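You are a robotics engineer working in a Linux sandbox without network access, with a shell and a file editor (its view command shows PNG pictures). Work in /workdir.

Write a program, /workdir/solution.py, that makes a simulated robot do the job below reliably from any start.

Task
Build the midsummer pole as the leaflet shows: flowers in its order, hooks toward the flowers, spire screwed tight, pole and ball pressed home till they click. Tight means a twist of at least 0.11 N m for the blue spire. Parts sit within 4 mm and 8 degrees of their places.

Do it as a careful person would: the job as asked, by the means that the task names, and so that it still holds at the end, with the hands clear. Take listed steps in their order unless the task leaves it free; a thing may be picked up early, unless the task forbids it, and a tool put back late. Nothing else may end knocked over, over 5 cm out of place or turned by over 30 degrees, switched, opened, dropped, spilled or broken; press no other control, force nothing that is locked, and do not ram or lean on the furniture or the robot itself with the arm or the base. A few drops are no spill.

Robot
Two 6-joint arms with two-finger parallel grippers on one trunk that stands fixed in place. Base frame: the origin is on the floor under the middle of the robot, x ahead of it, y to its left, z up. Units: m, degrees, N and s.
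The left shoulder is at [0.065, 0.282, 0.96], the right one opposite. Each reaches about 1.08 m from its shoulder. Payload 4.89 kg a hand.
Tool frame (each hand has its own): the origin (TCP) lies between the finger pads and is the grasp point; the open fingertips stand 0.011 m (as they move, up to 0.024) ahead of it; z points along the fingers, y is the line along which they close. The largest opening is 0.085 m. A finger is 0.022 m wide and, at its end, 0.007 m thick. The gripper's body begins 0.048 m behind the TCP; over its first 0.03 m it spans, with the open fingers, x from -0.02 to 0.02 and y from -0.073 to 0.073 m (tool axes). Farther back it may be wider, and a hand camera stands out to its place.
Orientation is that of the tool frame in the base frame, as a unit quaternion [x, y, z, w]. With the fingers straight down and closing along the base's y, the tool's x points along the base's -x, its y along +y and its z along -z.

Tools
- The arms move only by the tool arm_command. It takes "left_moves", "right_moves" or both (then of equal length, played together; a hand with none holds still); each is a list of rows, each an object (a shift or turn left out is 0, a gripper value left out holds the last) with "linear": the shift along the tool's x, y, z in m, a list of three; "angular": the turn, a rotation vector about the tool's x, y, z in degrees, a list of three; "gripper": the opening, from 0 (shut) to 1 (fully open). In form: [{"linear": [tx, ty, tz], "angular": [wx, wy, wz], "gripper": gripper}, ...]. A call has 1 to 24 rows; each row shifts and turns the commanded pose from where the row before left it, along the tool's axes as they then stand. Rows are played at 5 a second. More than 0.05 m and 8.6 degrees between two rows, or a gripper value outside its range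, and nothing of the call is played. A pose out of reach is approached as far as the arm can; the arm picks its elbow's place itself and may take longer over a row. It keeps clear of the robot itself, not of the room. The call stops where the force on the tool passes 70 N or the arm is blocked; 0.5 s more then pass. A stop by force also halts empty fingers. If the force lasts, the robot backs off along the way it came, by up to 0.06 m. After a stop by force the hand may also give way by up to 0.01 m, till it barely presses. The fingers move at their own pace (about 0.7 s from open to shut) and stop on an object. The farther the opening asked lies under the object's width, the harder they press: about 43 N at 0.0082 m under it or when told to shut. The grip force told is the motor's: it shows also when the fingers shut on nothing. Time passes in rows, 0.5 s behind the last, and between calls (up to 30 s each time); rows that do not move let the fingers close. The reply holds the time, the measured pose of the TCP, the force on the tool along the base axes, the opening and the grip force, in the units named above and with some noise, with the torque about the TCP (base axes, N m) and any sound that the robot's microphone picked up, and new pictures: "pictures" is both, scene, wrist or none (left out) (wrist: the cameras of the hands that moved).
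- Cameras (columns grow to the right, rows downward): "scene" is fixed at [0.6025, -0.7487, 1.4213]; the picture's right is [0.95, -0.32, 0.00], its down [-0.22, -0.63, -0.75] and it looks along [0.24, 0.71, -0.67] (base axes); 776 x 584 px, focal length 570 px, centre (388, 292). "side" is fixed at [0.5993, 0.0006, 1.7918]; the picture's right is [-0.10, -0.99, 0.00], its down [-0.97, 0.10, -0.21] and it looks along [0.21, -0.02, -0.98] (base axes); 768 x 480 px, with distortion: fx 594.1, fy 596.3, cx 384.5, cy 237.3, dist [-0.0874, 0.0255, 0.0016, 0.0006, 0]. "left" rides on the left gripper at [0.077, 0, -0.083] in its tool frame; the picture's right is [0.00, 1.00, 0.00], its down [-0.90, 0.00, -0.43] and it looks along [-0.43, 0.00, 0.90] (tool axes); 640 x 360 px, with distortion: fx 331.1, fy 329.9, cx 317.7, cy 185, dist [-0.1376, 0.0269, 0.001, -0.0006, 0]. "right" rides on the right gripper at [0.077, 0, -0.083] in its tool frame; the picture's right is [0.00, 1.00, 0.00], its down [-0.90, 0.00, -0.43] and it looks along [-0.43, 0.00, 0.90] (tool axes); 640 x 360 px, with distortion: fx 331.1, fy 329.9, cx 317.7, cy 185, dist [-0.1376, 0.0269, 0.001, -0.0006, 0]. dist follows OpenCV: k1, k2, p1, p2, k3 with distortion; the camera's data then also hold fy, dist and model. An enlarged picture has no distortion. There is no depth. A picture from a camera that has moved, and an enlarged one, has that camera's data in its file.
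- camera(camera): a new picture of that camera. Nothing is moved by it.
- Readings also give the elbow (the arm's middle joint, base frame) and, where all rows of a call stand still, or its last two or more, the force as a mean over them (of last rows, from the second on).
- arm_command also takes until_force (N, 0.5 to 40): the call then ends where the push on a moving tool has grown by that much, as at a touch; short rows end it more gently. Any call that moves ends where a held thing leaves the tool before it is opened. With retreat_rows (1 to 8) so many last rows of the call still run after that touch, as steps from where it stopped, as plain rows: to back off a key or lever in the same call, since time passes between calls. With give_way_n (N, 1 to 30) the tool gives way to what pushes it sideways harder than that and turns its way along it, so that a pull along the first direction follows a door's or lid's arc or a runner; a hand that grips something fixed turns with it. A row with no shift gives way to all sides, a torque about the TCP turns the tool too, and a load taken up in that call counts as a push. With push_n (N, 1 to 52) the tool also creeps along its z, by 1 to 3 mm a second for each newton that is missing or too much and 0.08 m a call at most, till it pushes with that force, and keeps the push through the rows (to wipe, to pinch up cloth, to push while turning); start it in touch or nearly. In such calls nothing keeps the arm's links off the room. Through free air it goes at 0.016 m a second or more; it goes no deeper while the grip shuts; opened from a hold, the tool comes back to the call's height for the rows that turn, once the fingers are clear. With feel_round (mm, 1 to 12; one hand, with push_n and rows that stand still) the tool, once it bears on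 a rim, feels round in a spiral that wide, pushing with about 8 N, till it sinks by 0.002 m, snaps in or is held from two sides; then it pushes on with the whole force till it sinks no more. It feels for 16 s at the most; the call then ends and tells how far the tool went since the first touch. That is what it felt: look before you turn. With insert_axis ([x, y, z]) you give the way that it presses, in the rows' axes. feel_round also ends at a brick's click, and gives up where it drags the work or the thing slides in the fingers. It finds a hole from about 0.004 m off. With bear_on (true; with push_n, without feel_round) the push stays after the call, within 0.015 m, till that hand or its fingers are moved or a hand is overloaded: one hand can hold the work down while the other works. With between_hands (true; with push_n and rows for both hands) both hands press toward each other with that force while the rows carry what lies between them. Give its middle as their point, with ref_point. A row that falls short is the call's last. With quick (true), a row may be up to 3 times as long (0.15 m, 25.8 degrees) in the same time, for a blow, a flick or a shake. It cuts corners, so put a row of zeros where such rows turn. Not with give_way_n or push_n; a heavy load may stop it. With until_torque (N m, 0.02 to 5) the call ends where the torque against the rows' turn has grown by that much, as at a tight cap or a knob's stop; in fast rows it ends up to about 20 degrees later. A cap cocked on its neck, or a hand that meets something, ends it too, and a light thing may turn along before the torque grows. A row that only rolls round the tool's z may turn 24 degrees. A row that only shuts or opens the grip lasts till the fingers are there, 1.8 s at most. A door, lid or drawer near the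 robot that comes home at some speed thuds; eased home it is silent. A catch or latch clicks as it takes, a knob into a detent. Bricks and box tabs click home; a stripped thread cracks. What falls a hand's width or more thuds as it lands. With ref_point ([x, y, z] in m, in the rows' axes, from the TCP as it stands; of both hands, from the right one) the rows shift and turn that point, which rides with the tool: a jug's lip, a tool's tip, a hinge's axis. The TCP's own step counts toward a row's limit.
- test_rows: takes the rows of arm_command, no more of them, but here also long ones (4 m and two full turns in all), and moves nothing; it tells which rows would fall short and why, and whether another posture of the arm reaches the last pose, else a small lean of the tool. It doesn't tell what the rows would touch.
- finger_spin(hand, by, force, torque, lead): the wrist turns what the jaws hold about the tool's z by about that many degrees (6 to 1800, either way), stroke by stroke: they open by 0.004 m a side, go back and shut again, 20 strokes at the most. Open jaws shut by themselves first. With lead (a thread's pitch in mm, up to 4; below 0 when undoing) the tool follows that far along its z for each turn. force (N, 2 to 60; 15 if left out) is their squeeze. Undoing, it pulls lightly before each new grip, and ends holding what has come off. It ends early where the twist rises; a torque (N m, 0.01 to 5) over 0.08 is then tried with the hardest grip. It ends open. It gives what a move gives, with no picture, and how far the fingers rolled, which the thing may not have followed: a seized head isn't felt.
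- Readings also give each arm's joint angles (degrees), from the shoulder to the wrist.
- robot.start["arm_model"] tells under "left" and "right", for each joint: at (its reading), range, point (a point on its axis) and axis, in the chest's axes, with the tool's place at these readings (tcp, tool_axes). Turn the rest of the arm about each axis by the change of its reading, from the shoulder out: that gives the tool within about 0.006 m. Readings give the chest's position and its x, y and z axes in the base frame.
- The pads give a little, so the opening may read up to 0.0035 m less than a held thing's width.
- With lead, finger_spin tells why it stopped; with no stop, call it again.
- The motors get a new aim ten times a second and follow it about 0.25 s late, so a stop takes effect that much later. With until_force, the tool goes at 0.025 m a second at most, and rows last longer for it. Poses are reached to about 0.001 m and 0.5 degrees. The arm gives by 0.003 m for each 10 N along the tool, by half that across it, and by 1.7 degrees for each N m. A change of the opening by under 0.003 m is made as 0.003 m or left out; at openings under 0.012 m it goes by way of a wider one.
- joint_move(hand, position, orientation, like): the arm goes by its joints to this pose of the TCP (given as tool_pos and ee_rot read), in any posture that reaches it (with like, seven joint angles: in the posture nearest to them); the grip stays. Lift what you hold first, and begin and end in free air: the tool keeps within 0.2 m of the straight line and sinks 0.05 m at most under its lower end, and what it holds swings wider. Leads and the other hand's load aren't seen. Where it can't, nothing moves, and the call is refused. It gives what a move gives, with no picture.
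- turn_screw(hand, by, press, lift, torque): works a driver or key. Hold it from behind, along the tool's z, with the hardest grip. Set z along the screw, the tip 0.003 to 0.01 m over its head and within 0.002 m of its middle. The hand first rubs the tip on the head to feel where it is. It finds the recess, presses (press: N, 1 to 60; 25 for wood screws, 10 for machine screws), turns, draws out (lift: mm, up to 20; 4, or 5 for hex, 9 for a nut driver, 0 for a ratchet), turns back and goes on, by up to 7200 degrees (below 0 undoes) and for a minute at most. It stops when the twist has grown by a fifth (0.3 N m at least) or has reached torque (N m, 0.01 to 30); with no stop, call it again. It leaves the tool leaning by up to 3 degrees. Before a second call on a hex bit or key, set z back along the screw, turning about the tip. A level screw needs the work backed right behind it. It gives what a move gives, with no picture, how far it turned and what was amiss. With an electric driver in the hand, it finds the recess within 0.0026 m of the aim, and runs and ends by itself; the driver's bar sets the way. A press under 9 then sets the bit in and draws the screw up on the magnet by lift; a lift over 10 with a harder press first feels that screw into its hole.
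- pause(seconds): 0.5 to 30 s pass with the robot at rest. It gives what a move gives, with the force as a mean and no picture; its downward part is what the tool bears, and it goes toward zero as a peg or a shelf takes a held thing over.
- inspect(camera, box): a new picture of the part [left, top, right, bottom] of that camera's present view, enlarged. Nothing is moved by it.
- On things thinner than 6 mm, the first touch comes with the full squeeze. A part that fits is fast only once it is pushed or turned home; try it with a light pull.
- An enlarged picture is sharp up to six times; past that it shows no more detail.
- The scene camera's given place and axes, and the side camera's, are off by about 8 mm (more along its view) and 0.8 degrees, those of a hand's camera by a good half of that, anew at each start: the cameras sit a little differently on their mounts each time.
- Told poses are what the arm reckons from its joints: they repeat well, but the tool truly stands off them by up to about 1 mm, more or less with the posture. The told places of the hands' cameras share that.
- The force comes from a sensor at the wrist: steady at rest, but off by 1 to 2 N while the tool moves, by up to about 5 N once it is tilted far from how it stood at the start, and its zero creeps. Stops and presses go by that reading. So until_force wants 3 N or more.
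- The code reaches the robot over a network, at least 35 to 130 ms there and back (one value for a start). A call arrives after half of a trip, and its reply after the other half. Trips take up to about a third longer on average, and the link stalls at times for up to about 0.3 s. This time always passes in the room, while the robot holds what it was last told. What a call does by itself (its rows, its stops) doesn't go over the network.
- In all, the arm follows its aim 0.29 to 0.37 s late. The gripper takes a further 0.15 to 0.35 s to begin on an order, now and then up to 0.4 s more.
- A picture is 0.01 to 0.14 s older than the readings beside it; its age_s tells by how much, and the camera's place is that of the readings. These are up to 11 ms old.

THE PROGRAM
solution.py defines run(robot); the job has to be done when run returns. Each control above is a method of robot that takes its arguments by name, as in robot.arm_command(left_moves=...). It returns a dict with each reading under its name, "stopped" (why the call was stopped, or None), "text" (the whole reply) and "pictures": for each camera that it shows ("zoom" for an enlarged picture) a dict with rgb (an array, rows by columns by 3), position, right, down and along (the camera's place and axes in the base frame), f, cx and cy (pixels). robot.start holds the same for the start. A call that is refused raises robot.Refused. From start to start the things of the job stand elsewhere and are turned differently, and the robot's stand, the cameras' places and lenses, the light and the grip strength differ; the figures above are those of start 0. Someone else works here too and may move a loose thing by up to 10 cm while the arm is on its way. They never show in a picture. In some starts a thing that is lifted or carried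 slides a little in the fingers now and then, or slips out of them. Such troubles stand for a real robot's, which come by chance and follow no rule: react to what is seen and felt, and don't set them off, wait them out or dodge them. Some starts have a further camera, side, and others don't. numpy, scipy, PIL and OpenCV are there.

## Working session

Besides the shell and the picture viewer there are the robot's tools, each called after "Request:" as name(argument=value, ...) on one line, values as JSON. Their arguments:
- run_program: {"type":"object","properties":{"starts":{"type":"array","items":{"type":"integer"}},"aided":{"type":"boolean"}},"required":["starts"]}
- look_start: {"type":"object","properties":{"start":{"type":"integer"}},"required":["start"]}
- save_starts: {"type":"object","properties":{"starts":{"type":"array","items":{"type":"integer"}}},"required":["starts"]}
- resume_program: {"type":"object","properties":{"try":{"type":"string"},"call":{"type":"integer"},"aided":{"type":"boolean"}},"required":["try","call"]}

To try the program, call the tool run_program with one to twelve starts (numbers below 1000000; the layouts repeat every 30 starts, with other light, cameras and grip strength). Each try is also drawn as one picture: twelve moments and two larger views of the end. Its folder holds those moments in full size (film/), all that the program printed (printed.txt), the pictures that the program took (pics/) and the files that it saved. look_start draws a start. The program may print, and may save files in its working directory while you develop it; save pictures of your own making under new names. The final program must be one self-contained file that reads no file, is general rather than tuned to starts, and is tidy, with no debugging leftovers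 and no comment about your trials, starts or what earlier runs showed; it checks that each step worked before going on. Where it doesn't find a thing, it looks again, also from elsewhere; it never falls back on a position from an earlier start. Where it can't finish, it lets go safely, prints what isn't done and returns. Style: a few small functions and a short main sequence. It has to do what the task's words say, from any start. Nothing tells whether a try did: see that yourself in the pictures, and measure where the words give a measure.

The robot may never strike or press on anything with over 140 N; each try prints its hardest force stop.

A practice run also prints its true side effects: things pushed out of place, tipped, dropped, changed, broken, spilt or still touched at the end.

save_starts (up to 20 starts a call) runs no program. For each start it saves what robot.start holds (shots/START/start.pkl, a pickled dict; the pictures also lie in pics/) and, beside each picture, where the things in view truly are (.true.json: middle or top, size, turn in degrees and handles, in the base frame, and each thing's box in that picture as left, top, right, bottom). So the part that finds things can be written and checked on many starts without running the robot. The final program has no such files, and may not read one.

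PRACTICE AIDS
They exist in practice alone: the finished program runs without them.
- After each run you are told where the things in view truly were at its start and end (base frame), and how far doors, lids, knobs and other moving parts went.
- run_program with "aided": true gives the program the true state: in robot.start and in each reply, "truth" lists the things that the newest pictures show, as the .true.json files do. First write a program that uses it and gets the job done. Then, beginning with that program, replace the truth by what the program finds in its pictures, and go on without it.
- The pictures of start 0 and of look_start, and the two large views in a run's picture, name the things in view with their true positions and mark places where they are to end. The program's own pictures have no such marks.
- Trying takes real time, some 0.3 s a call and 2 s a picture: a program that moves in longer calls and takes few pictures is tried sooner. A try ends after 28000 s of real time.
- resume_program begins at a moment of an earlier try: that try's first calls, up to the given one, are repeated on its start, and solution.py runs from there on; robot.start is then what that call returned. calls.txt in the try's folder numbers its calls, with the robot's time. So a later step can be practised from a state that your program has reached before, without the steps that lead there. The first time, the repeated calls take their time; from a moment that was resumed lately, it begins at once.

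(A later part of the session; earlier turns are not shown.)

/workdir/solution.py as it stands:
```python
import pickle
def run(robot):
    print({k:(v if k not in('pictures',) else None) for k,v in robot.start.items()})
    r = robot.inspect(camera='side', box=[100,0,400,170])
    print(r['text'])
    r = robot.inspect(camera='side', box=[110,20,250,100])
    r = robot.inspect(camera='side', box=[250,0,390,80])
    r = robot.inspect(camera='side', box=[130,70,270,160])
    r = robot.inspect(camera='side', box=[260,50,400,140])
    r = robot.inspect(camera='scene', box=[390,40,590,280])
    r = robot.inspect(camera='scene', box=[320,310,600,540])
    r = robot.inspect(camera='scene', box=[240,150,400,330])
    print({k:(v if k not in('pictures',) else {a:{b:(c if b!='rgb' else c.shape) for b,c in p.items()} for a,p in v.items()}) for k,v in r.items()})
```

View /workdir/runs/002_start0/pics/001_zoom.png

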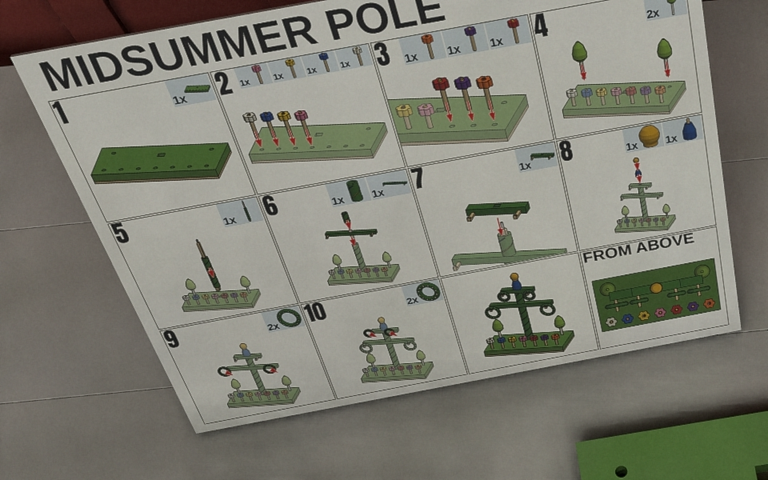

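View /workdir/runs/002_start0/pics/003_zoom.png

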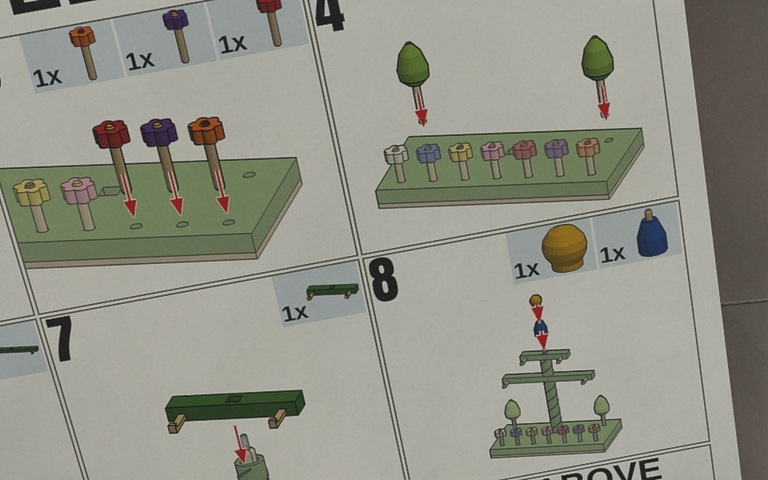

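View /workdir/runs/002_start0/pics/007_zoom.png

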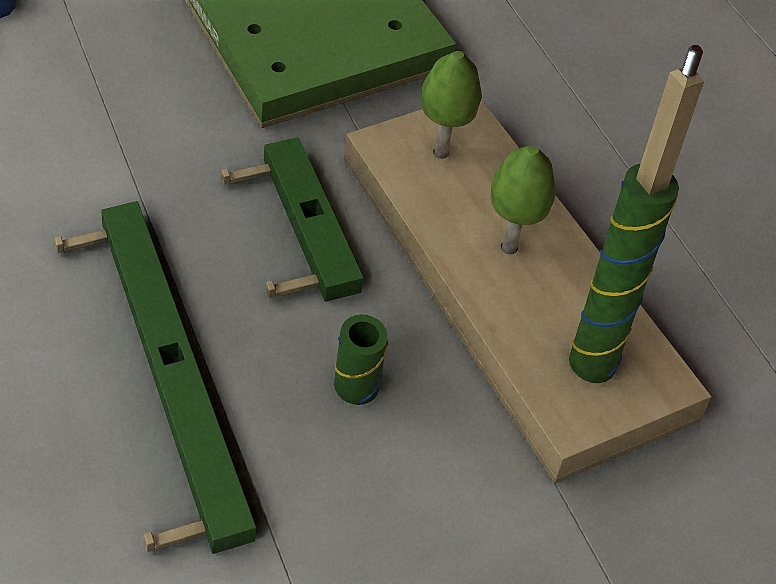

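View /workdir/runs/002_start0/pics/008_zoom.png

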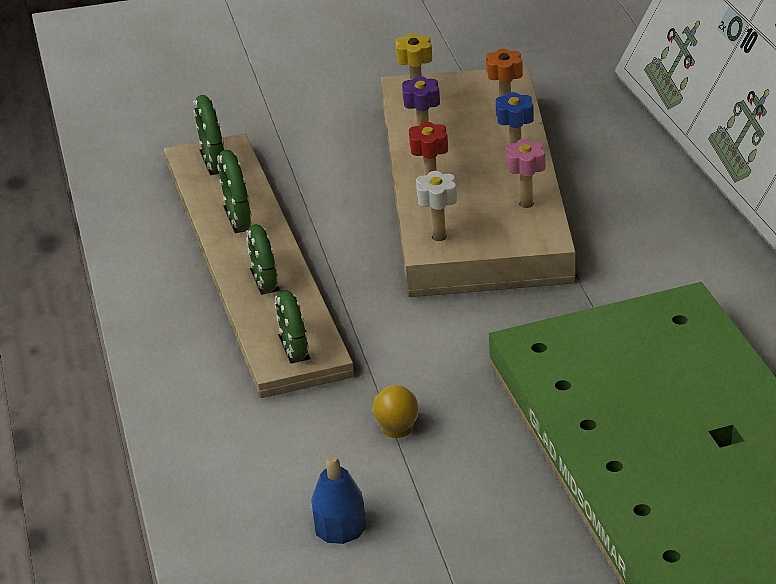

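```bash
cd /workdir; mkdir -p dev; cat > dev/mont.py <<'EOF'
import sys,cv2,numpy as np
def mont(files,cols,scale=1.0,labels=None):
    ims=[cv2.imread(f) if isinstance(f,str) else f for f in files]
    ims=[cv2.resize(i,None,fx=scale,fy=scale,interpolation=cv2.INTER_AREA if scale<1 else cv2.INTER_CUBIC) for i in ims]
    h=max(i.shape[0] for i in ims); w=max(i.shape[1] for i in ims)
    rows=(len(ims)+cols-1)//cols
    out=np.zeros((rows*h,cols*w,3),np.uint8)
    for k,i in enumerate(ims):
        r,c=divmod(k,cols); out[r*h:r*h+i.shape[0],c*w:c*w+i.shape[1]]=i
        t=labels[k] if labels else (files[k][-32:] if isinstance(files[k],str) else str(k))
        cv2.putText(out,t,(c*w+4,r*h+14),0,0.45,(0,255,255),1)
    return out
if __name__=='__main__':
    cv2.imwrite(sys.argv[1],mont(sys.argv[4:],int(sys.argv[2]),float(sys.argv[3])))
EOF
python3 dev/mont.py dev/m1.png 3 0.8 $(for i in 1 2 3 4 5 6 7 8 9; do echo shots/$i/pics/000_scene.png; done)
python3 dev/mont.py dev/m2.png 3 0.8 $(for i in 10 11 12 13 14 15 16 17 18; do echo shots/$i/pics/000_scene.png; done)
python3 - <<'EOF'
import pickle,json,glob
for i in range(20):
    s=pickle.load(open(f'/workdir/shots/{i}/start.pkl','rb'))
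    th={}
    for f in glob.glob(f'/workdir/shots/{i}/pics/*.true.json'):
        for t in json.load(open(f))['things']: th[(t['name'],tuple(t['centre']))]=t
    print(i,list(s['pictures']),s['left_tool_pos'],s['right_tool_pos'],s['chest position'],s['pictures']['scene']['position'])
    print('   ',[(t['name'],t['centre'],t['yaw']) for t in th.values() if 'flower' not in t['name'] or 'white' in t['name']])
EOF
```

```text
0 ['scene', 'right', 'left', 'side'] [0.6948, 0.311, 0.9892] [0.5037, -0.2459, 1.0871] [-0.0, -0.0001, 0.9601] [ 0.6025 -0.7487  1.4213]
    [('pole foot', [0.899, -0.052, 0.752], -86.0), ('long crossbar', [0.721, -0.335, 0.747], -91.0), ('large wreath', [0.704, 0.333, 0.771], -87.0), ('large wreath', [0.708, 0.261, 0.771], -87.0), ('short crossbar', [0.827, -0.269, 0.747], -92.0), ('small wreath', [0.711, 0.189, 0.766], -87.0), ('small wreath', [0.715, 0.117, 0.766], -87.0), ('pole sleeve', [0.826, -0.376, 0.763], -108.0), ('white flower', [0.82, 0.182, 0.775], -100.0), ('little birch', [0.927, -0.262, 0.796], -86.0)]
1 ['scene', 'right', 'left', 'side'] [0.5254, 0.1953, 1.0816] [0.687, -0.3789, 1.03] [0.0, 0.0, 0.96] [0.5694 0.6458 1.4835]
    [('pole foot', [0.868, -0.047, 0.752], -96.0), ('long crossbar', [0.674, -0.311, 0.747], -91.0), ('large wreath', [0.69, 0.354, 0.771], -94.0), ('large wreath', [0.685, 0.282, 0.771], -94.0), ('short crossbar', [0.832, -0.307, 0.747], -85.0), ('small wreath', [0.681, 0.21, 0.766], -94.0), ('small wreath', [0.676, 0.138, 0.766], -94.0), ('pole sleeve', [0.771, -0.372, 0.763], -89.0), ('white flower', [0.918, 0.17, 0.775], -71.0), ('little birch', [0.94, -0.253, 0.796], -76.0)]
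2 ['scene', 'right', 'left', 'side'] [0.6055, 0.2696, 1.0552] [0.502, -0.2498, 1.0523] [-0.0002, 0.0, 0.9601] [0.651  0.6218 1.5471]
    [('pole foot', [0.862, -0.056, 0.752], -99.0), ('long crossbar', [0.67, -0.333, 0.747], -81.0), ('large wreath', [0.7, 0.373, 0.771], -99.0), ('large wreath', [0.689, 0.302, 0.771], -99.0), ('short crossbar', [0.843, -0.28, 0.747], -112.0), ('small wreath', [0.678, 0.231, 0.766], -99.0), ('small wreath', [0.667, 0.16, 0.766], -99.0), ('pole sleeve', [0.801, -0.438, 0.763], -112.0), ('white flower', [0.818, 0.191, 0.775], -93.0), ('little birch', [0.96, -0.263, 0.796], -84.0)]
3 ['scene', 'right', 'left', 'side'] [0.3989, 0.5978, 1.0311] [0.6832, -0.2873, 1.052] [0.0002, 0.0, 0.9599] [0.1659 0.4637 1.7505]
    [('pole foot', [0.848, -0.052, 0.752], -85.0), ('long crossbar', [0.728, -0.366, 0.747], -92.0), ('large wreath', [0.767, 0.378, 0.771], -96.0), ('large wreath', [0.759, 0.306, 0.771], -96.0), ('short crossbar', [0.826, -0.315, 0.747], -80.0), ('small wreath', [0.75, 0.235, 0.766], -96.0), ('small wreath', [0.742, 0.163, 0.766], -96.0), ('pole sleeve', [0.905, -0.303, 0.763], -55.0), ('white flower', [0.881, 0.159, 0.775], -80.0), ('little birch', [1.02, -0.155, 0.796], -80.0)]
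4 ['scene', 'right', 'left', 'side'] [0.4053, 0.5895, 1.004] [0.6265, -0.4038, 1.0159] [0.0, -0.0001, 0.9601] [0.235  0.5213 1.7487]
    [('pole foot', [0.858, -0.048, 0.752], -92.0), ('long crossbar', [0.712, -0.299, 0.747], -92.0), ('large wreath', [0.782, 0.374, 0.771], -94.0), ('large wreath', [0.777, 0.302, 0.771], -94.0), ('short crossbar', [0.796, -0.309, 0.747], -95.0), ('small wreath', [0.773, 0.23, 0.766], -94.0), ('small wreath', [0.768, 0.158, 0.766], -94.0), ('pole sleeve', [0.81, -0.436, 0.763], -72.0), ('white flower', [0.928, 0.164, 0.775], -96.0), ('little birch', [0.914, -0.298, 0.796], -84.0)]
5 ['scene', 'right', 'left', 'side'] [0.702, 0.2705, 0.9925] [0.6447, -0.3756, 1.0152] [0.0001, 0.0, 0.9599] [ 0.8783 -0.9278  1.7873]
    [('pole foot', [0.888, -0.05, 0.752], -101.0), ('long crossbar', [0.7, -0.314, 0.747], -86.0), ('large wreath', [0.744, 0.35, 0.771], -100.0), ('large wreath', [0.732, 0.279, 0.771], -100.0), ('short crossbar', [0.789, -0.297, 0.747], -93.0), ('small wreath', [0.72, 0.208, 0.766], -100.0), ('small wreath', [0.708, 0.137, 0.766], -100.0), ('pole sleeve', [0.879, -0.451, 0.763], -114.0), ('white flower', [0.87, 0.186, 0.775], -88.0), ('little birch', [0.969, -0.261, 0.796], -70.0)]
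6 ['scene', 'right', 'left', 'side'] [0.6116, 0.2414, 0.9868] [0.5457, -0.269, 1.0581] [0.0003, 0.0001, 0.96] [ 0.5164 -0.7742  1.4512]
    [('pole foot', [0.845, -0.072, 0.752], -89.0), ('long crossbar', [0.698, -0.339, 0.747], -81.0), ('large wreath', [0.667, 0.341, 0.771], -77.0), ('large wreath', [0.683, 0.271, 0.771], -77.0), ('short crossbar', [0.858, -0.311, 0.747], -85.0), ('small wreath', [0.699, 0.201, 0.766], -77.0), ('small wreath', [0.714, 0.13, 0.766], -77.0), ('pole sleeve', [0.797, -0.435, 0.763], -111.0), ('white flower', [0.852, 0.157, 0.775], -88.0), ('little birch', [0.952, -0.302, 0.796], -87.0)]
7 ['scene', 'right', 'left', 'side'] [0.5437, 0.1375, 1.0663] [0.5998, -0.3081, 1.0904] [0.0001, 0.0001, 0.9599] [0.5987 1.0711 1.6462]
    [('pole foot', [0.866, -0.047, 0.752], -75.0), ('long crossbar', [0.738, -0.378, 0.747], -84.0), ('large wreath', [0.717, 0.362, 0.771], -83.0), ('large wreath', [0.726, 0.29, 0.771], -83.0), ('short crossbar', [0.832, -0.31, 0.747], -102.0), ('small wreath', [0.734, 0.219, 0.766], -83.0), ('small wreath', [0.743, 0.148, 0.766], -83.0), ('pole sleeve', [0.832, -0.426, 0.763], -128.0), ('white flower', [0.832, 0.21, 0.775], -106.0), ('little birch', [0.983, -0.283, 0.796], -91.0)]
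8 ['scene', 'right', 'left', 'side'] [0.5231, 0.2034, 1.0701] [0.5964, -0.2557, 0.9946] [0.0, 0.0, 0.9599] [0.7088 0.6782 1.5627]
    [('pole foot', [0.885, -0.045, 0.752], -97.0), ('long crossbar', [0.721, -0.341, 0.747], -79.0), ('large wreath', [0.701, 0.388, 0.771], -93.0), ('large wreath', [0.697, 0.316, 0.771], -93.0), ('short crossbar', [0.828, -0.27, 0.747], -79.0), ('small wreath', [0.694, 0.244, 0.766], -93.0), ('small wreath', [0.69, 0.172, 0.766], -93.0), ('pole sleeve', [0.832, -0.436, 0.763], -85.0), ('white flower', [0.828, 0.156, 0.775], -100.0), ('little birch', [0.925, -0.26, 0.796], -90.0)]
9 ['scene', 'right', 'left', 'side'] [0.6444, 0.2311, 1.026] [0.6744, -0.385, 1.0105] [0.0001, 0.0001, 0.96] [0.6778 0.7265 1.9254]
    [('pole foot', [0.856, -0.053, 0.752], -95.0), ('long crossbar', [0.689, -0.322, 0.747], -83.0), ('large wreath', [0.659, 0.274, 0.771], -90.0), ('large wreath', [0.659, 0.202, 0.771], -90.0), ('short crossbar', [0.824, -0.285, 0.747], -73.0), ('small wreath', [0.66, 0.13, 0.766], -90.0), ('small wreath', [0.66, 0.058, 0.766], -90.0), ('pole sleeve', [0.801, -0.426, 0.763], -94.0), ('white flower', [0.892, 0.191, 0.775], -83.0), ('little birch', [0.971, -0.254, 0.796], -98.0)]
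10 ['scene', 'right', 'left', 'side'] [0.5436, 0.1355, 1.0783] [0.6927, -0.3582, 1.0472] [-0.0001, -0.0, 0.9599] [0.4385 0.9372 1.6776]
    [('pole foot', [0.883, -0.071, 0.752], -91.0), ('long crossbar', [0.723, -0.321, 0.747], -93.0), ('large wreath', [0.74, 0.409, 0.771], -86.0), ('large wreath', [0.745, 0.337, 0.771], -86.0), ('short crossbar', [0.815, -0.278, 0.747], -91.0), ('small wreath', [0.75, 0.266, 0.766], -86.0), ('small wreath', [0.755, 0.194, 0.766], -86.0), ('pole sleeve', [0.828, -0.401, 0.763], -63.0), ('white flower', [0.904, 0.141, 0.775], -77.0), ('little birch', [0.93, -0.28, 0.796], -70.0)]
11 ['scene', 'right', 'left', 'side'] [0.3939, 0.6004, 0.9994] [0.6336, -0.3781, 1.0235] [-0.0001, 0.0, 0.96] [0.3824 0.8709 1.544 ]
    [('pole foot', [0.844, -0.045, 0.752], -95.0), ('long crossbar', [0.713, -0.286, 0.747], -85.0), ('large wreath', [0.721, 0.363, 0.771], -96.0), ('large wreath', [0.713, 0.292, 0.771], -96.0), ('short crossbar', [0.94, -0.312, 0.747], -96.0), ('small wreath', [0.705, 0.22, 0.766], -96.0), ('small wreath', [0.697, 0.149, 0.766], -96.0), ('pole sleeve', [0.799, -0.34, 0.763], -70.0), ('white flower', [0.912, 0.167, 0.775], -74.0), ('little birch', [1.052, -0.164, 0.796], -88.0)]
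12 ['scene', 'right', 'left', 'side'] [0.6743, 0.1883, 1.0051] [0.67, -0.2459, 1.0389] [-0.0, 0.0, 0.96] [0.4995 0.9408 1.7152]
    [('pole foot', [0.893, -0.049, 0.752], -85.0), ('long crossbar', [0.743, -0.364, 0.747], -89.0), ('large wreath', [0.748, 0.382, 0.771], -107.0), ('large wreath', [0.727, 0.313, 0.771], -107.0), ('short crossbar', [0.894, -0.284, 0.747], -93.0), ('small wreath', [0.705, 0.244, 0.766], -107.0), ('small wreath', [0.684, 0.176, 0.766], -107.0), ('pole sleeve', [0.884, -0.406, 0.763], -121.0), ('white flower', [0.859, 0.199, 0.775], -81.0), ('little birch', [1.048, -0.175, 0.796], -87.0)]
13 ['scene', 'right', 'left', 'side'] [0.6406, 0.2263, 1.0749] [0.5789, -0.3441, 1.0336] [-0.0, -0.0, 0.9599] [0.6526 0.6294 1.545 ]
    [('pole foot', [0.865, -0.068, 0.752], -89.0), ('long crossbar', [0.704, -0.329, 0.747], -66.0), ('large wreath', [0.681, 0.325, 0.771], -78.0), ('large wreath', [0.695, 0.254, 0.771], -78.0), ('short crossbar', [0.826, -0.278, 0.747], -96.0), ('small wreath', [0.71, 0.183, 0.766], -78.0), ('small wreath', [0.724, 0.113, 0.766], -78.0), ('pole sleeve', [0.868, -0.441, 0.763], -81.0), ('white flower', [0.852, 0.215, 0.775], -119.0), ('little birch', [0.949, -0.287, 0.796], -84.0)]
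14 ['scene', 'right', 'left', 'side'] [0.7073, 0.3046, 1.0125] [0.6032, -0.3583, 1.0431] [0.0, 0.0001, 0.96] [ 0.5795 -0.9268  1.7832]
    [('pole foot', [0.882, -0.032, 0.752], -86.0), ('long crossbar', [0.671, -0.323, 0.747], -98.0), ('large wreath', [0.729, 0.38, 0.771], -73.0), ('large wreath', [0.75, 0.311, 0.771], -73.0), ('short crossbar', [0.797, -0.312, 0.747], -91.0), ('small wreath', [0.771, 0.242, 0.766], -73.0), ('small wreath', [0.793, 0.173, 0.766], -73.0), ('pole sleeve', [0.777, -0.437, 0.763], -73.0), ('white flower', [0.899, 0.169, 0.775], -87.0), ('little birch', [0.927, -0.237, 0.796], -77.0)]
15 ['scene', 'right', 'left', 'side'] [0.7192, 0.3601, 1.0164] [0.6067, -0.2232, 1.0428] [-0.0, -0.0002, 0.96] [ 0.4036 -0.583   1.9791]
    [('pole foot', [0.852, -0.045, 0.752], -90.0), ('long crossbar', [0.656, -0.297, 0.747], -91.0), ('large wreath', [0.737, 0.361, 0.771], -94.0), ('large wreath', [0.732, 0.29, 0.771], -94.0), ('short crossbar', [0.875, -0.258, 0.747], -106.0), ('small wreath', [0.726, 0.218, 0.766], -94.0), ('small wreath', [0.721, 0.146, 0.766], -94.0), ('pole sleeve', [0.789, -0.376, 0.763], -65.0), ('white flower', [0.872, 0.185, 0.775], -107.0), ('little birch', [0.993, -0.198, 0.796], -67.0)]
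16 ['scene', 'right', 'left', 'side'] [0.7057, 0.3149, 0.9943] [0.5933, -0.2655, 0.9935] [-0.0001, 0.0001, 0.9601] [ 0.1813 -0.4345  1.9621]
    [('pole foot', [0.86, -0.053, 0.752], -88.0), ('long crossbar', [0.714, -0.346, 0.747], -112.0), ('large wreath', [0.761, 0.412, 0.771], -89.0), ('large wreath', [0.762, 0.34, 0.771], -89.0), ('short crossbar', [0.861, -0.3, 0.747], -88.0), ('small wreath', [0.764, 0.268, 0.766], -89.0), ('small wreath', [0.766, 0.196, 0.766], -89.0), ('pole sleeve', [0.838, -0.431, 0.763], -71.0), ('white flower', [0.898, 0.159, 0.775], -79.0), ('little birch', [0.954, -0.274, 0.796], -91.0)]
17 ['scene', 'right', 'left', 'side'] [0.5996, 0.1804, 1.0819] [0.5756, -0.27, 1.0712] [-0.0001, 0.0002, 0.9601] [0.6793 0.6447 1.5954]
    [('pole foot', [0.887, -0.06, 0.752], -87.0), ('long crossbar', [0.722, -0.327, 0.747], -72.0), ('large wreath', [0.774, 0.373, 0.771], -87.0), ('large wreath', [0.778, 0.301, 0.771], -87.0), ('short crossbar', [0.835, -0.317, 0.747], -93.0), ('small wreath', [0.781, 0.229, 0.766], -87.0), ('small wreath', [0.784, 0.157, 0.766], -87.0), ('pole sleeve', [0.827, -0.41, 0.763], -76.0), ('white flower', [0.877, 0.14, 0.775], -95.0), ('little birch', [0.969, -0.277, 0.796], -100.0)]
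18 ['scene', 'right', 'left', 'side'] [0.589, 0.1571, 1.0294] [0.6799, -0.3421, 0.9977] [0.0001, -0.0001, 0.96] [0.58   0.6042 1.5434]
    [('pole foot', [0.851, -0.05, 0.752], -86.0), ('long crossbar', [0.702, -0.333, 0.747], -101.0), ('large wreath', [0.67, 0.367, 0.771], -85.0), ('large wreath', [0.676, 0.296, 0.771], -85.0), ('short crossbar', [0.797, -0.287, 0.747], -94.0), ('small wreath', [0.682, 0.224, 0.766], -85.0), ('small wreath', [0.688, 0.152, 0.766], -85.0), ('pole sleeve', [0.777, -0.436, 0.763], -89.0), ('white flower', [0.853, 0.201, 0.775], -105.0), ('little birch', [0.991, -0.283, 0.796], -115.0)]
19 ['scene', 'right', 'left', 'side'] [0.4009, 0.5907, 1.0142] [0.563, -0.3466, 1.0507] [0.0001, -0.0002, 0.9599] [ 0.6191 -0.6981  1.6471]
    [('pole foot', [0.889, -0.049, 0.752], -101.0), ('long crossbar', [0.741, -0.31, 0.747], -91.0), ('large wreath', [0.738, 0.4, 0.771], -95.0), ('large wreath', [0.732, 0.328, 0.771], -95.0), ('short crossbar', [0.863, -0.28, 0.747], -82.0), ('small wreath', [0.726, 0.256, 0.766], -95.0), ('small wreath', [0.719, 0.185, 0.766], -95.0), ('pole sleeve', [0.811, -0.396, 0.763], -78.0), ('white flower', [0.835, 0.141, 0.775], -90.0), ('little birch', [0.969, -0.279, 0.796], -85.0)]
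```

View /workdir/dev/m1.png

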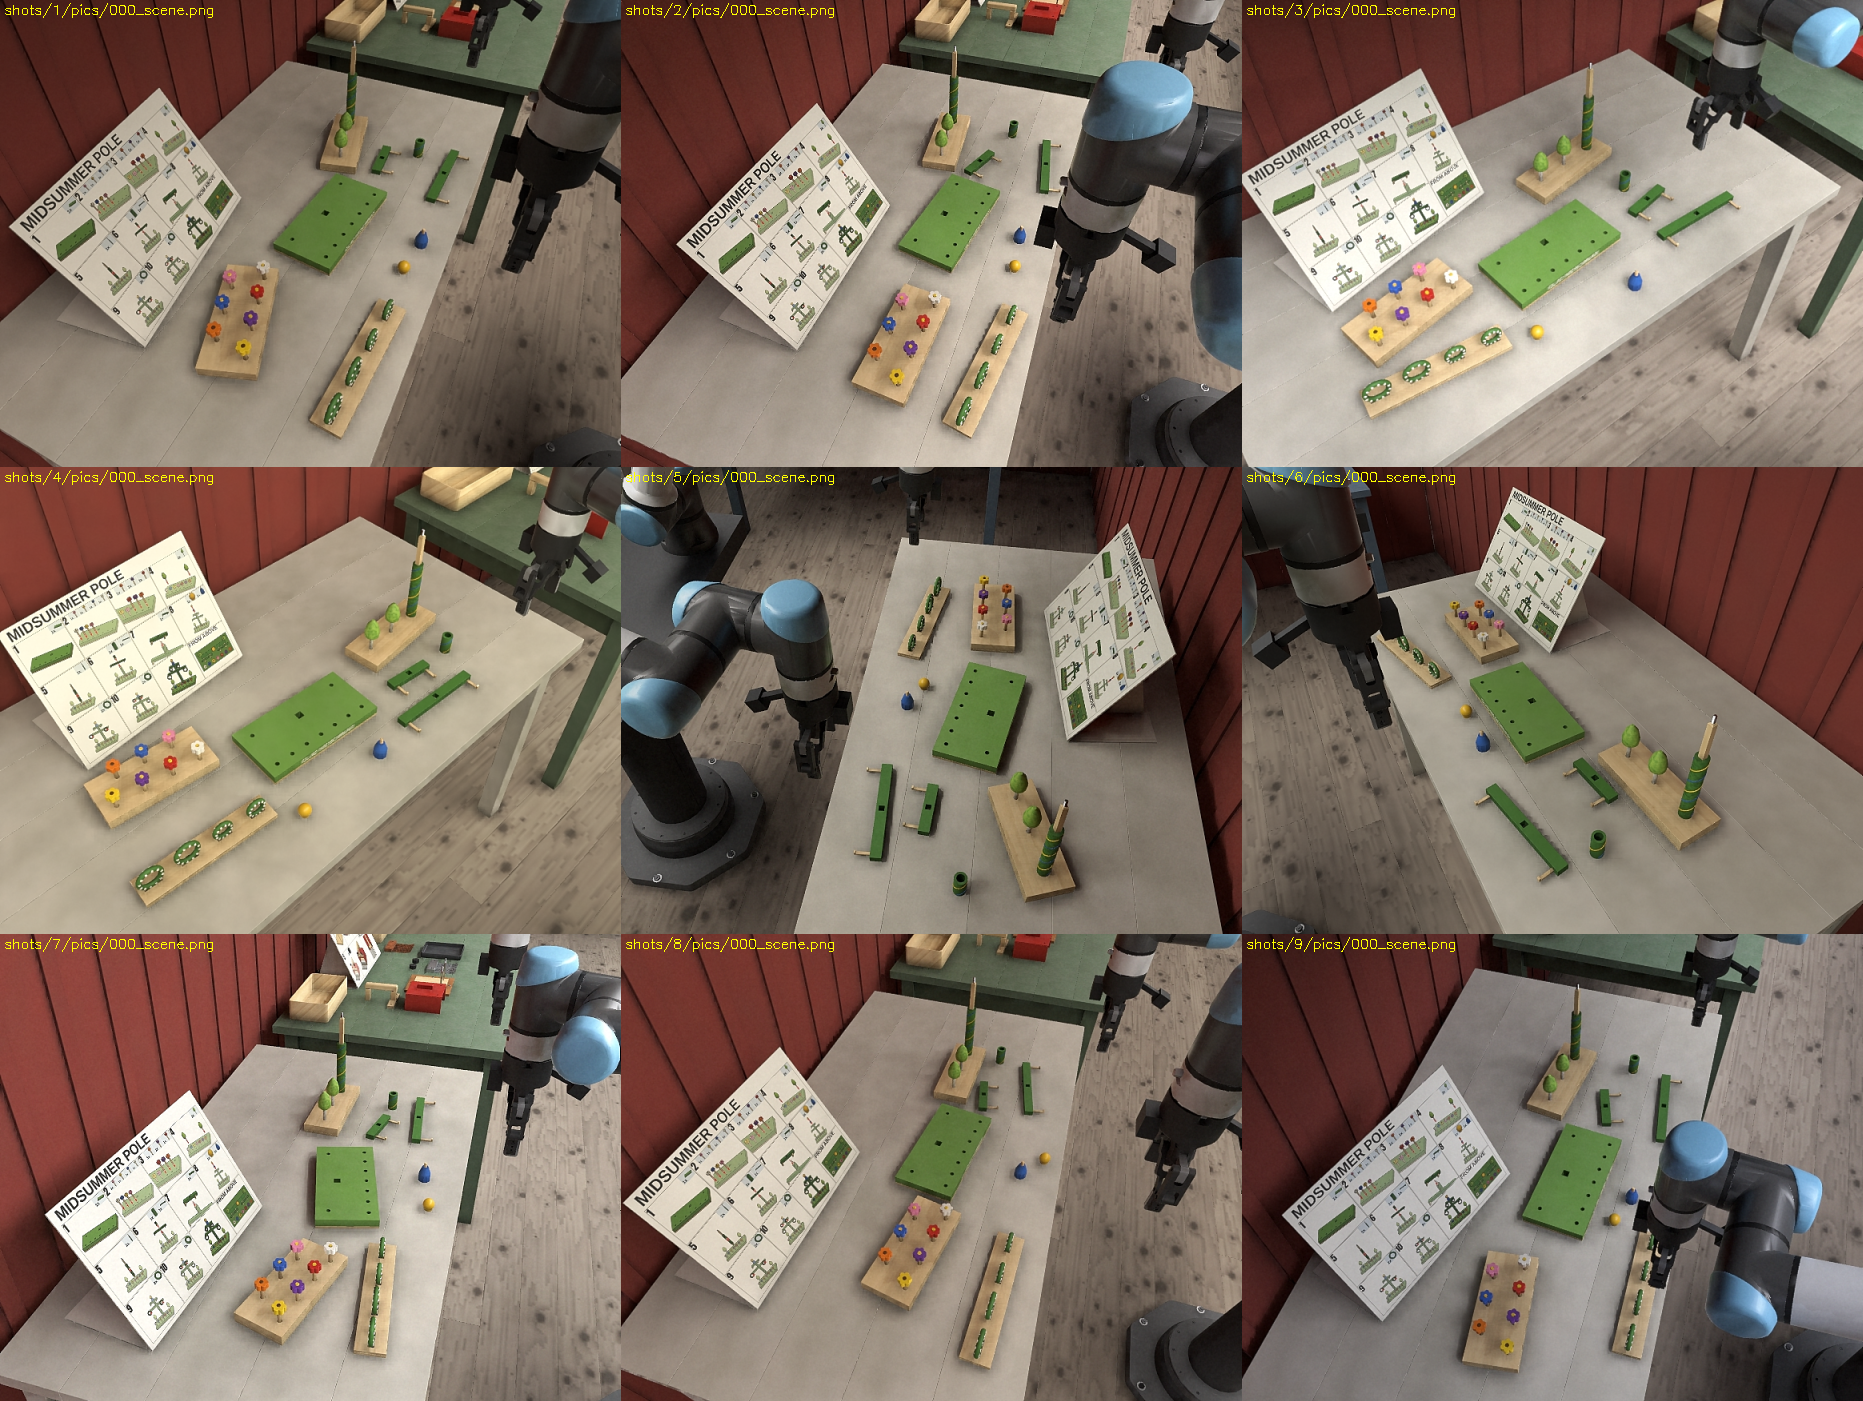

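View /workdir/dev/m2.png

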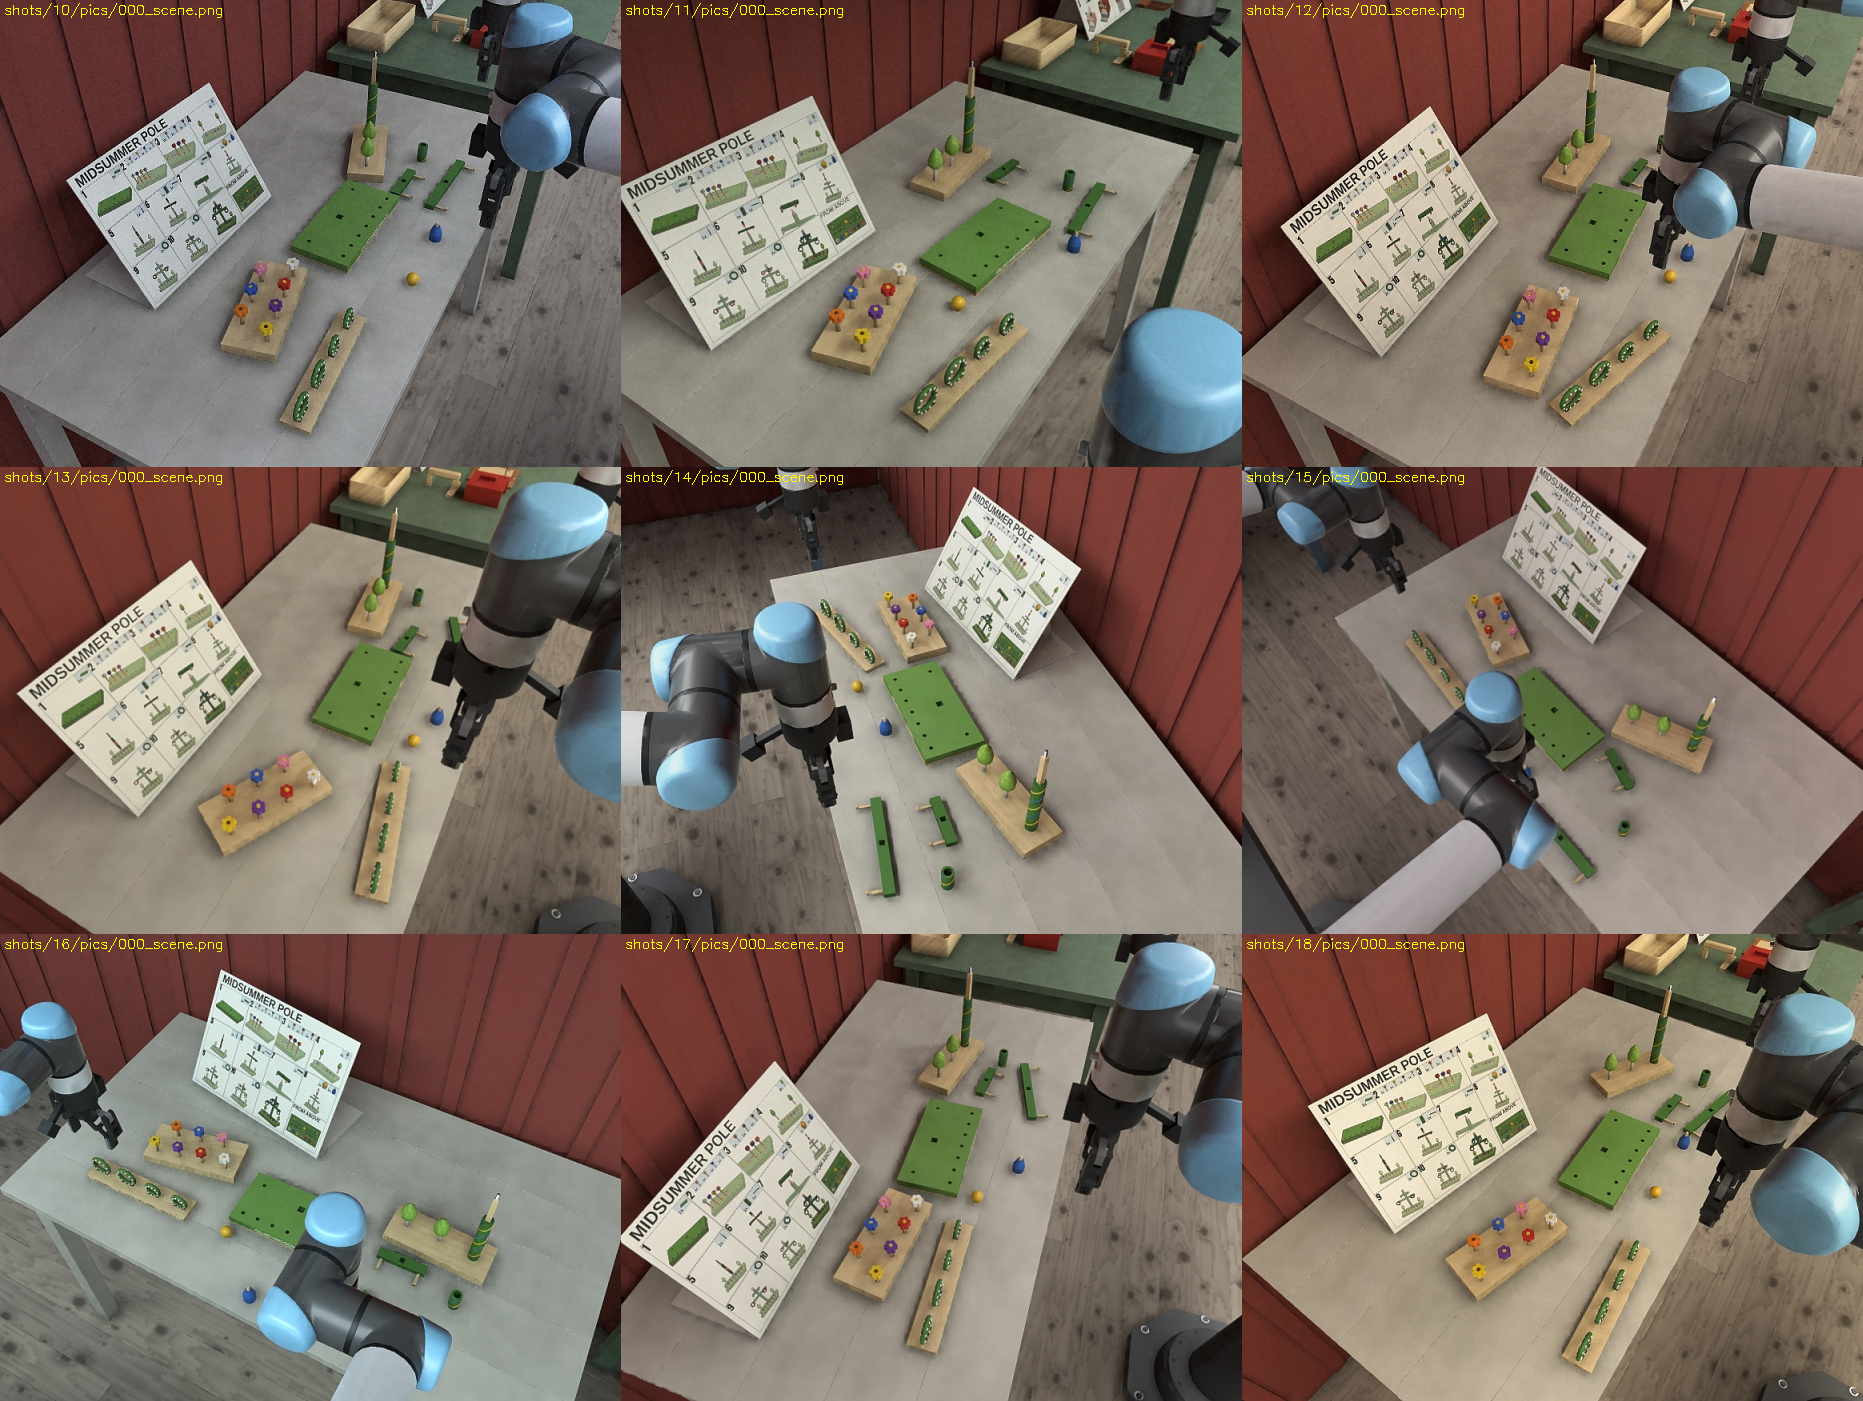

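```bash
cd /workdir; cat > dev/kin.py <<'EOF'
import numpy as np,pickle
from scipy.spatial.transform import Rotation as Rot
S=pickle.load(open('/workdir/shots/0/start.pkl','rb'))
M=S['arm_model']; CH=np.array([0,0,.96])
IDX=[0,1,3,4,5,6]
def fk(h,q):
    m=M[h]; R=np.eye(3); t=np.zeros(3); pts=[];axs=[]
    for k,i in enumerate(IDX):
        a=np.array(m['axis'][i]);a/=np.linalg.norm(a); p=np.array(m['point'][i])
        pts.append(R@p+t+CH);axs.append(R@a)
        r=Rot.from_rotvec(a*np.radians(q[k]-m['at'][i])).as_matrix()
        t=R@(p-r@p)+t; R=R@r
    return R@np.array(m['tcp'])+t+CH, R@np.array(m['tool_axes']).T, np.array(pts),np.array(axs)
def ik(h,p,Rt,q=None):
    q=np.array([M[h]['at'][i] for i in IDX]) if q is None else np.array(q,float)
    p0,R0,_,_=fk(h,q); rv=Rot.from_matrix(Rt@R0.T).as_rotvec()
    for s in list(np.linspace(0,1,15))+[1]*15:
        pp=p0+(np.array(p)-p0)*s; RR=Rot.from_rotvec(rv*s).as_matrix()@R0
        for _ in range(2):
            c,R,pts,axs=fk(h,q)
            e=np.r_[pp-c,Rot.from_matrix(RR@R.T).as_rotvec()*.3]
            J=np.vstack([np.cross(axs,c-pts).T,axs.T*.3])
            q=q+np.degrees(np.linalg.solve(J.T@J+1e-5*np.eye(6),J.T@e)).clip(-10,10)
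            q[2]=max(q[2],2)
    return q,np.linalg.norm(e)
def aim(az,tilt,top=False):
    R=Rot.from_euler('yz',[180-tilt,az],degrees=True)
    return (R*Rot.from_euler('z',180*top,degrees=True)).as_matrix()
if __name__=='__main__':
    np.set_printoptions(precision=3,suppress=True)
    print(aim(0,30))
    for name,h,p,cases in [
      ('far flower','left',[.87,-.17,.815],[(-90,30,0),(-70,30,0),(-60,30,0),(-70,35,0),(-90,45,1),(-70,45,1)]),
      ('near flower','left',[.86,.07,.815],[(-90,30,0),(-70,30,0),(0,0,0)]),
      ('rack flower','left',[.95,.17,.815],[(-90,30,0),(-70,30,0),(0,30,0),(-90,45,1)]),
      ('birch hole','right',[.97,.07,.82],[(30,30,0),(30,35,0),(60,45,1),(90,45,1)]),
      ('birch rack','right',[1.06,-.16,.82],[(15,30,0),(15,35,0),(45,45,1),(60,45,1)]),
      ('bar on','right',[.92,-.07,1.02],[(90,30,0),(90,45,1),(105,45,1),(105,55,1),(75,45,1),(105,60,1)]),
      ('spire','right',[.92,-.04,1.02],[(25,0,0),(25,20,0),(25,30,0),(-20,30,0),(70,30,0),(-20,35,0),(70,35,0),(-35,45,0),(85,45,0)]),
      ('wreath','left',[.88,-.15,.93],[(0,30,0),(15,30,0),(-12,30,0),(0,45,0),(15,45,0),(15,45,1),(-12,45,1)]),
      ]:
        for az,t,top in cases:
            q,e=ik(h,p,aim(az,t,top)); print(name,az,t,top,q.round(0),round(e,4))
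EOF
python3 dev/kin.py
```

```text
[[-0.866  0.     0.5  ]
 [ 0.     1.     0.   ]
 [-0.5    0.    -0.866]]
far flower -90 30 0 [ 22.  90.   3.  95.  62. -65.] 0.0212
far flower -70 30 0 [ 23.  77.  22. 121.  69. -43.] 0.0
far flower -60 30 0 [ 24.  75.  28. 128.  73. -32.] 0.0
far flower -70 35 0 [ 22.  75.  30. 130.  65. -42.] 0.0
far flower -90 45 1 [ 19.  82.  18. 118.  48. 116.] 0.0
far flower -70 45 1 [ 21.  74.  38. 145.  58. 141.] 0.0
near flower -90 30 0 [  7.  59.  55. 118.  60. -82.] 0.0
near flower -70 30 0 [  8.  56.  65. 136.  64. -59.] 0.0
near flower 0 0 0 [ 15.  64.  39. 103.  90.  15.] 0.0
rack flower -90 30 0 [ -0.  72.  29. 100.  60. -90.] 0.0
rack flower -70 30 0 [  0.  65.  46. 122.  62. -67.] 0.0
rack flower 0 30 0 [  8.  61.  59. 149.  94.   7.] 0.0
rack flower -90 45 1 [ -4.  72.  33. 101.  45.  85.] 0.0
birch hole 30 30 0 [ 20.  86.   6. 121.  85.  -9.] 0.0
birch hole 30 35 0 [ 19.  79.  22. 136.  84.  -9.] 0.0
birch hole 60 45 1 [ 14.  81.  23. 139.  59. 144.] 0.0
birch hole 90 45 1 [ 11.  92.   2.  92.  46. 106.] 0.3345
birch rack 15 30 0 [  6.  86.   6. 122.  86.  -8.] 0.0
birch rack 15 35 0 [  6.  79.  22. 136.  85.  -7.] 0.0
birch rack 45 45 1 [  0.  80.  24. 140.  60. 145.] 0.0
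birch rack 60 45 1 [ -1. 100.   2. 107.  52. 128.] 0.0053
bar on 90 30 0 [  6.  69.  12.  76.  60. -83.] 0.1859
bar on 90 45 1 [ 3. 63. 23. 88. 45. 94.] 0.0
bar on 105 45 1 [ 3. 86.  2. 40. 46. 74.] 0.1322
bar on 105 55 1 [ 2. 83.  2. 36. 37. 68.] 0.4069
bar on 75 45 1 [  4.  54.  44. 115.  48. 115.] 0.0
bar on 105 60 1 [ 1. 93.  2. 26. 32. 65.] 0.2092
spire 25 0 0 [ 16. 106.   2.  18.  90.  -9.] 0.5895
spire 25 20 0 [ 15.  58.  27. 105.  87. -10.] 0.0
spire 25 30 0 [ 14.  51.  45. 126.  85.  -9.] 0.0
spire -20 30 0 [ 20.  59.  30. 112. 109.  36.] 0.0
spire 70 30 0 [  9.  59.  28. 103.  64. -57.] 0.0
spire -20 35 0 [ 21.  57.  37. 121. 112.  36.] 0.0
spire 70 35 0 [  8.  56.  35. 110.  60. -57.] 0.0
spire -35 45 0 [ 25.  61.  31. 119. 128.  50.] 0.0
spire 85 45 0 [  5.  60.  29.  99.  46. -76.] 0.0
wreath 0 30 0 [ 31.  75.  10. 112. 105.  27.] 0.0
wreath 15 30 0 [ 32.  84.  12.  95. 112.  44.] 0.355
wreath -12 30 0 [ 29.  70.  22. 121.  98.  15.] 0.0
wreath 0 45 0 [ 32.  68.  34. 142. 112.  24.] 0.0
wreath 15 45 0 [ 35.  76.  17. 125. 123.  40.] 0.0
wreath 15 45 1 [  35.   76.   17.  125.  123. -140.] 0.0
wreath -12 45 1 [ 30.  65.  42. 150. 103. 193.] 0.0
```

```bash
cd /workdir; cat > dev/lib0.py <<'EOF'
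import numpy as np, pickle, os, time
from scipy.spatial.transform import Rotation as Rot
np.set_printoptions(precision=4,suppress=True,linewidth=200)
def aim(az,tilt,top=False):
    R=Rot.from_euler('yz',[180-tilt,az],degrees=True)
    return (R*Rot.from_euler('z',180*top,degrees=True)).as_matrix()
CAM=np.array([.077,0,-.083]); ALONG=np.array([-.43,0,.903])
class X:
    def __init__(s,robot):
        s.r=robot; s.last=dict(robot.start); s.log=[]
    def pose(s,h): return np.array(s.last[h+'_tool_pos']),Rot.from_quat(s.last[h+'_ee_rot']).as_matrix()
    def upd(s,r):
        s.last.update({k:v for k,v in r.items()}); return r
    def move(s,h,p,R=None,step=.04,grip=None,**kw):
        p0,R0=s.pose(h); R=R0 if R is None else R
        rv=Rot.from_matrix(R0.T@R).as_rotvec(); d=np.array(p)-p0
        n=int(max(1,np.ceil(np.linalg.norm(d)/step),np.ceil(np.degrees(np.linalg.norm(rv))/8)))
        rows=[]
        for i in range(n):
            Ri=R0@Rot.from_rotvec(rv*i/n).as_matrix()
            rows.append({'linear':(Ri.T@d/n).tolist(),'angular':np.degrees(rv/n).tolist()})
            if grip is not None: rows[-1]['gripper']=grip
        for k in range(0,n,24):
            r=s.upd(s.r.arm_command(**{h+'_moves':rows[k:k+24]},**kw))
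        p1,R1=s.pose(h)
        print('move',h,'n',n,'t',r['time'],'err',(p1-p)*1000,np.degrees(Rot.from_matrix(R.T@R1).magnitude()).round(2),r['stopped'],r[h+'_joint angles'],r[h+'_ft_force'],r[h+'_ft_torque'])
        return r
    def look(s,h,pt,dist,az,tilt,top=False):
        R=aim(az,tilt,top); p=np.array(pt)-R@(ALONG*dist+CAM)
        return s.move(h,p,R)
    def shot(s,h,tag,box=None):
        r=s.r.inspect(camera=h,box=box) if box else s.r.camera(camera=h)
        pic=list(r['pictures'].values())[0]
        s.log.append(dict(tag=tag,hand=h,pic=pic,pose=s.pose(h) if h in('left','right') else None,truth=r.get('truth'),box=box))
        return r
    def save(s,name='log.pkl'): pickle.dump(s.log,open(name,'wb'))
EOF
cat dev/lib0.py - > solution.py <<'EOF'
def run(robot):
    x=X(robot); print(os.getcwd())
    foot=[.899,-.052,.764]
    x.move('right',[.6,-.4,1.05])
    x.look('left',[1.07,.25,.86],.33,0,25); r=x.shot('left','leaf'); print(r['text']); x.shot('left','leafz',[0,0,640,360])
    for az,t,d in [(-30,10,.3),(-70,25,.28),(10,30,.28),(-30,40,.25)]:
        x.look('left',foot,d,az,t); x.shot('left','foot'); x.shot('left','footz',[80,45,560,315])
    x.look('left',[.83,.239,.79],.16,-10,30); x.shot('left','fl'); x.shot('left','flz',[240,135,400,225])
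    x.look('left',[.708,.225,.77],.18,0,30); x.shot('left','wr'); x.shot('left','wrz',[160,90,480,270])
    x.look('left',[.75,.02,.75],.2,-30,30); r=x.shot('left','ball'); print(r.get('truth'))
    x.move('left',[.6,.35,1.05],aim(0,0))
    for az,t,d in [(30,10,.3),(70,25,.28),(-10,30,.28),(30,40,.25)]:
        x.look('right',foot,d,az,t); x.shot('right','foot'); x.shot('right','footz',[80,45,560,315])
    x.look('right',[.93,-.36,.86],.33,0,45); r=x.shot('right','pole'); print(r.get('truth'))
    x.look('right',[.75,-.33,.75],.25,0,0); x.shot('right','bars')
    x.save()
EOF
```

```text
(no output)
```

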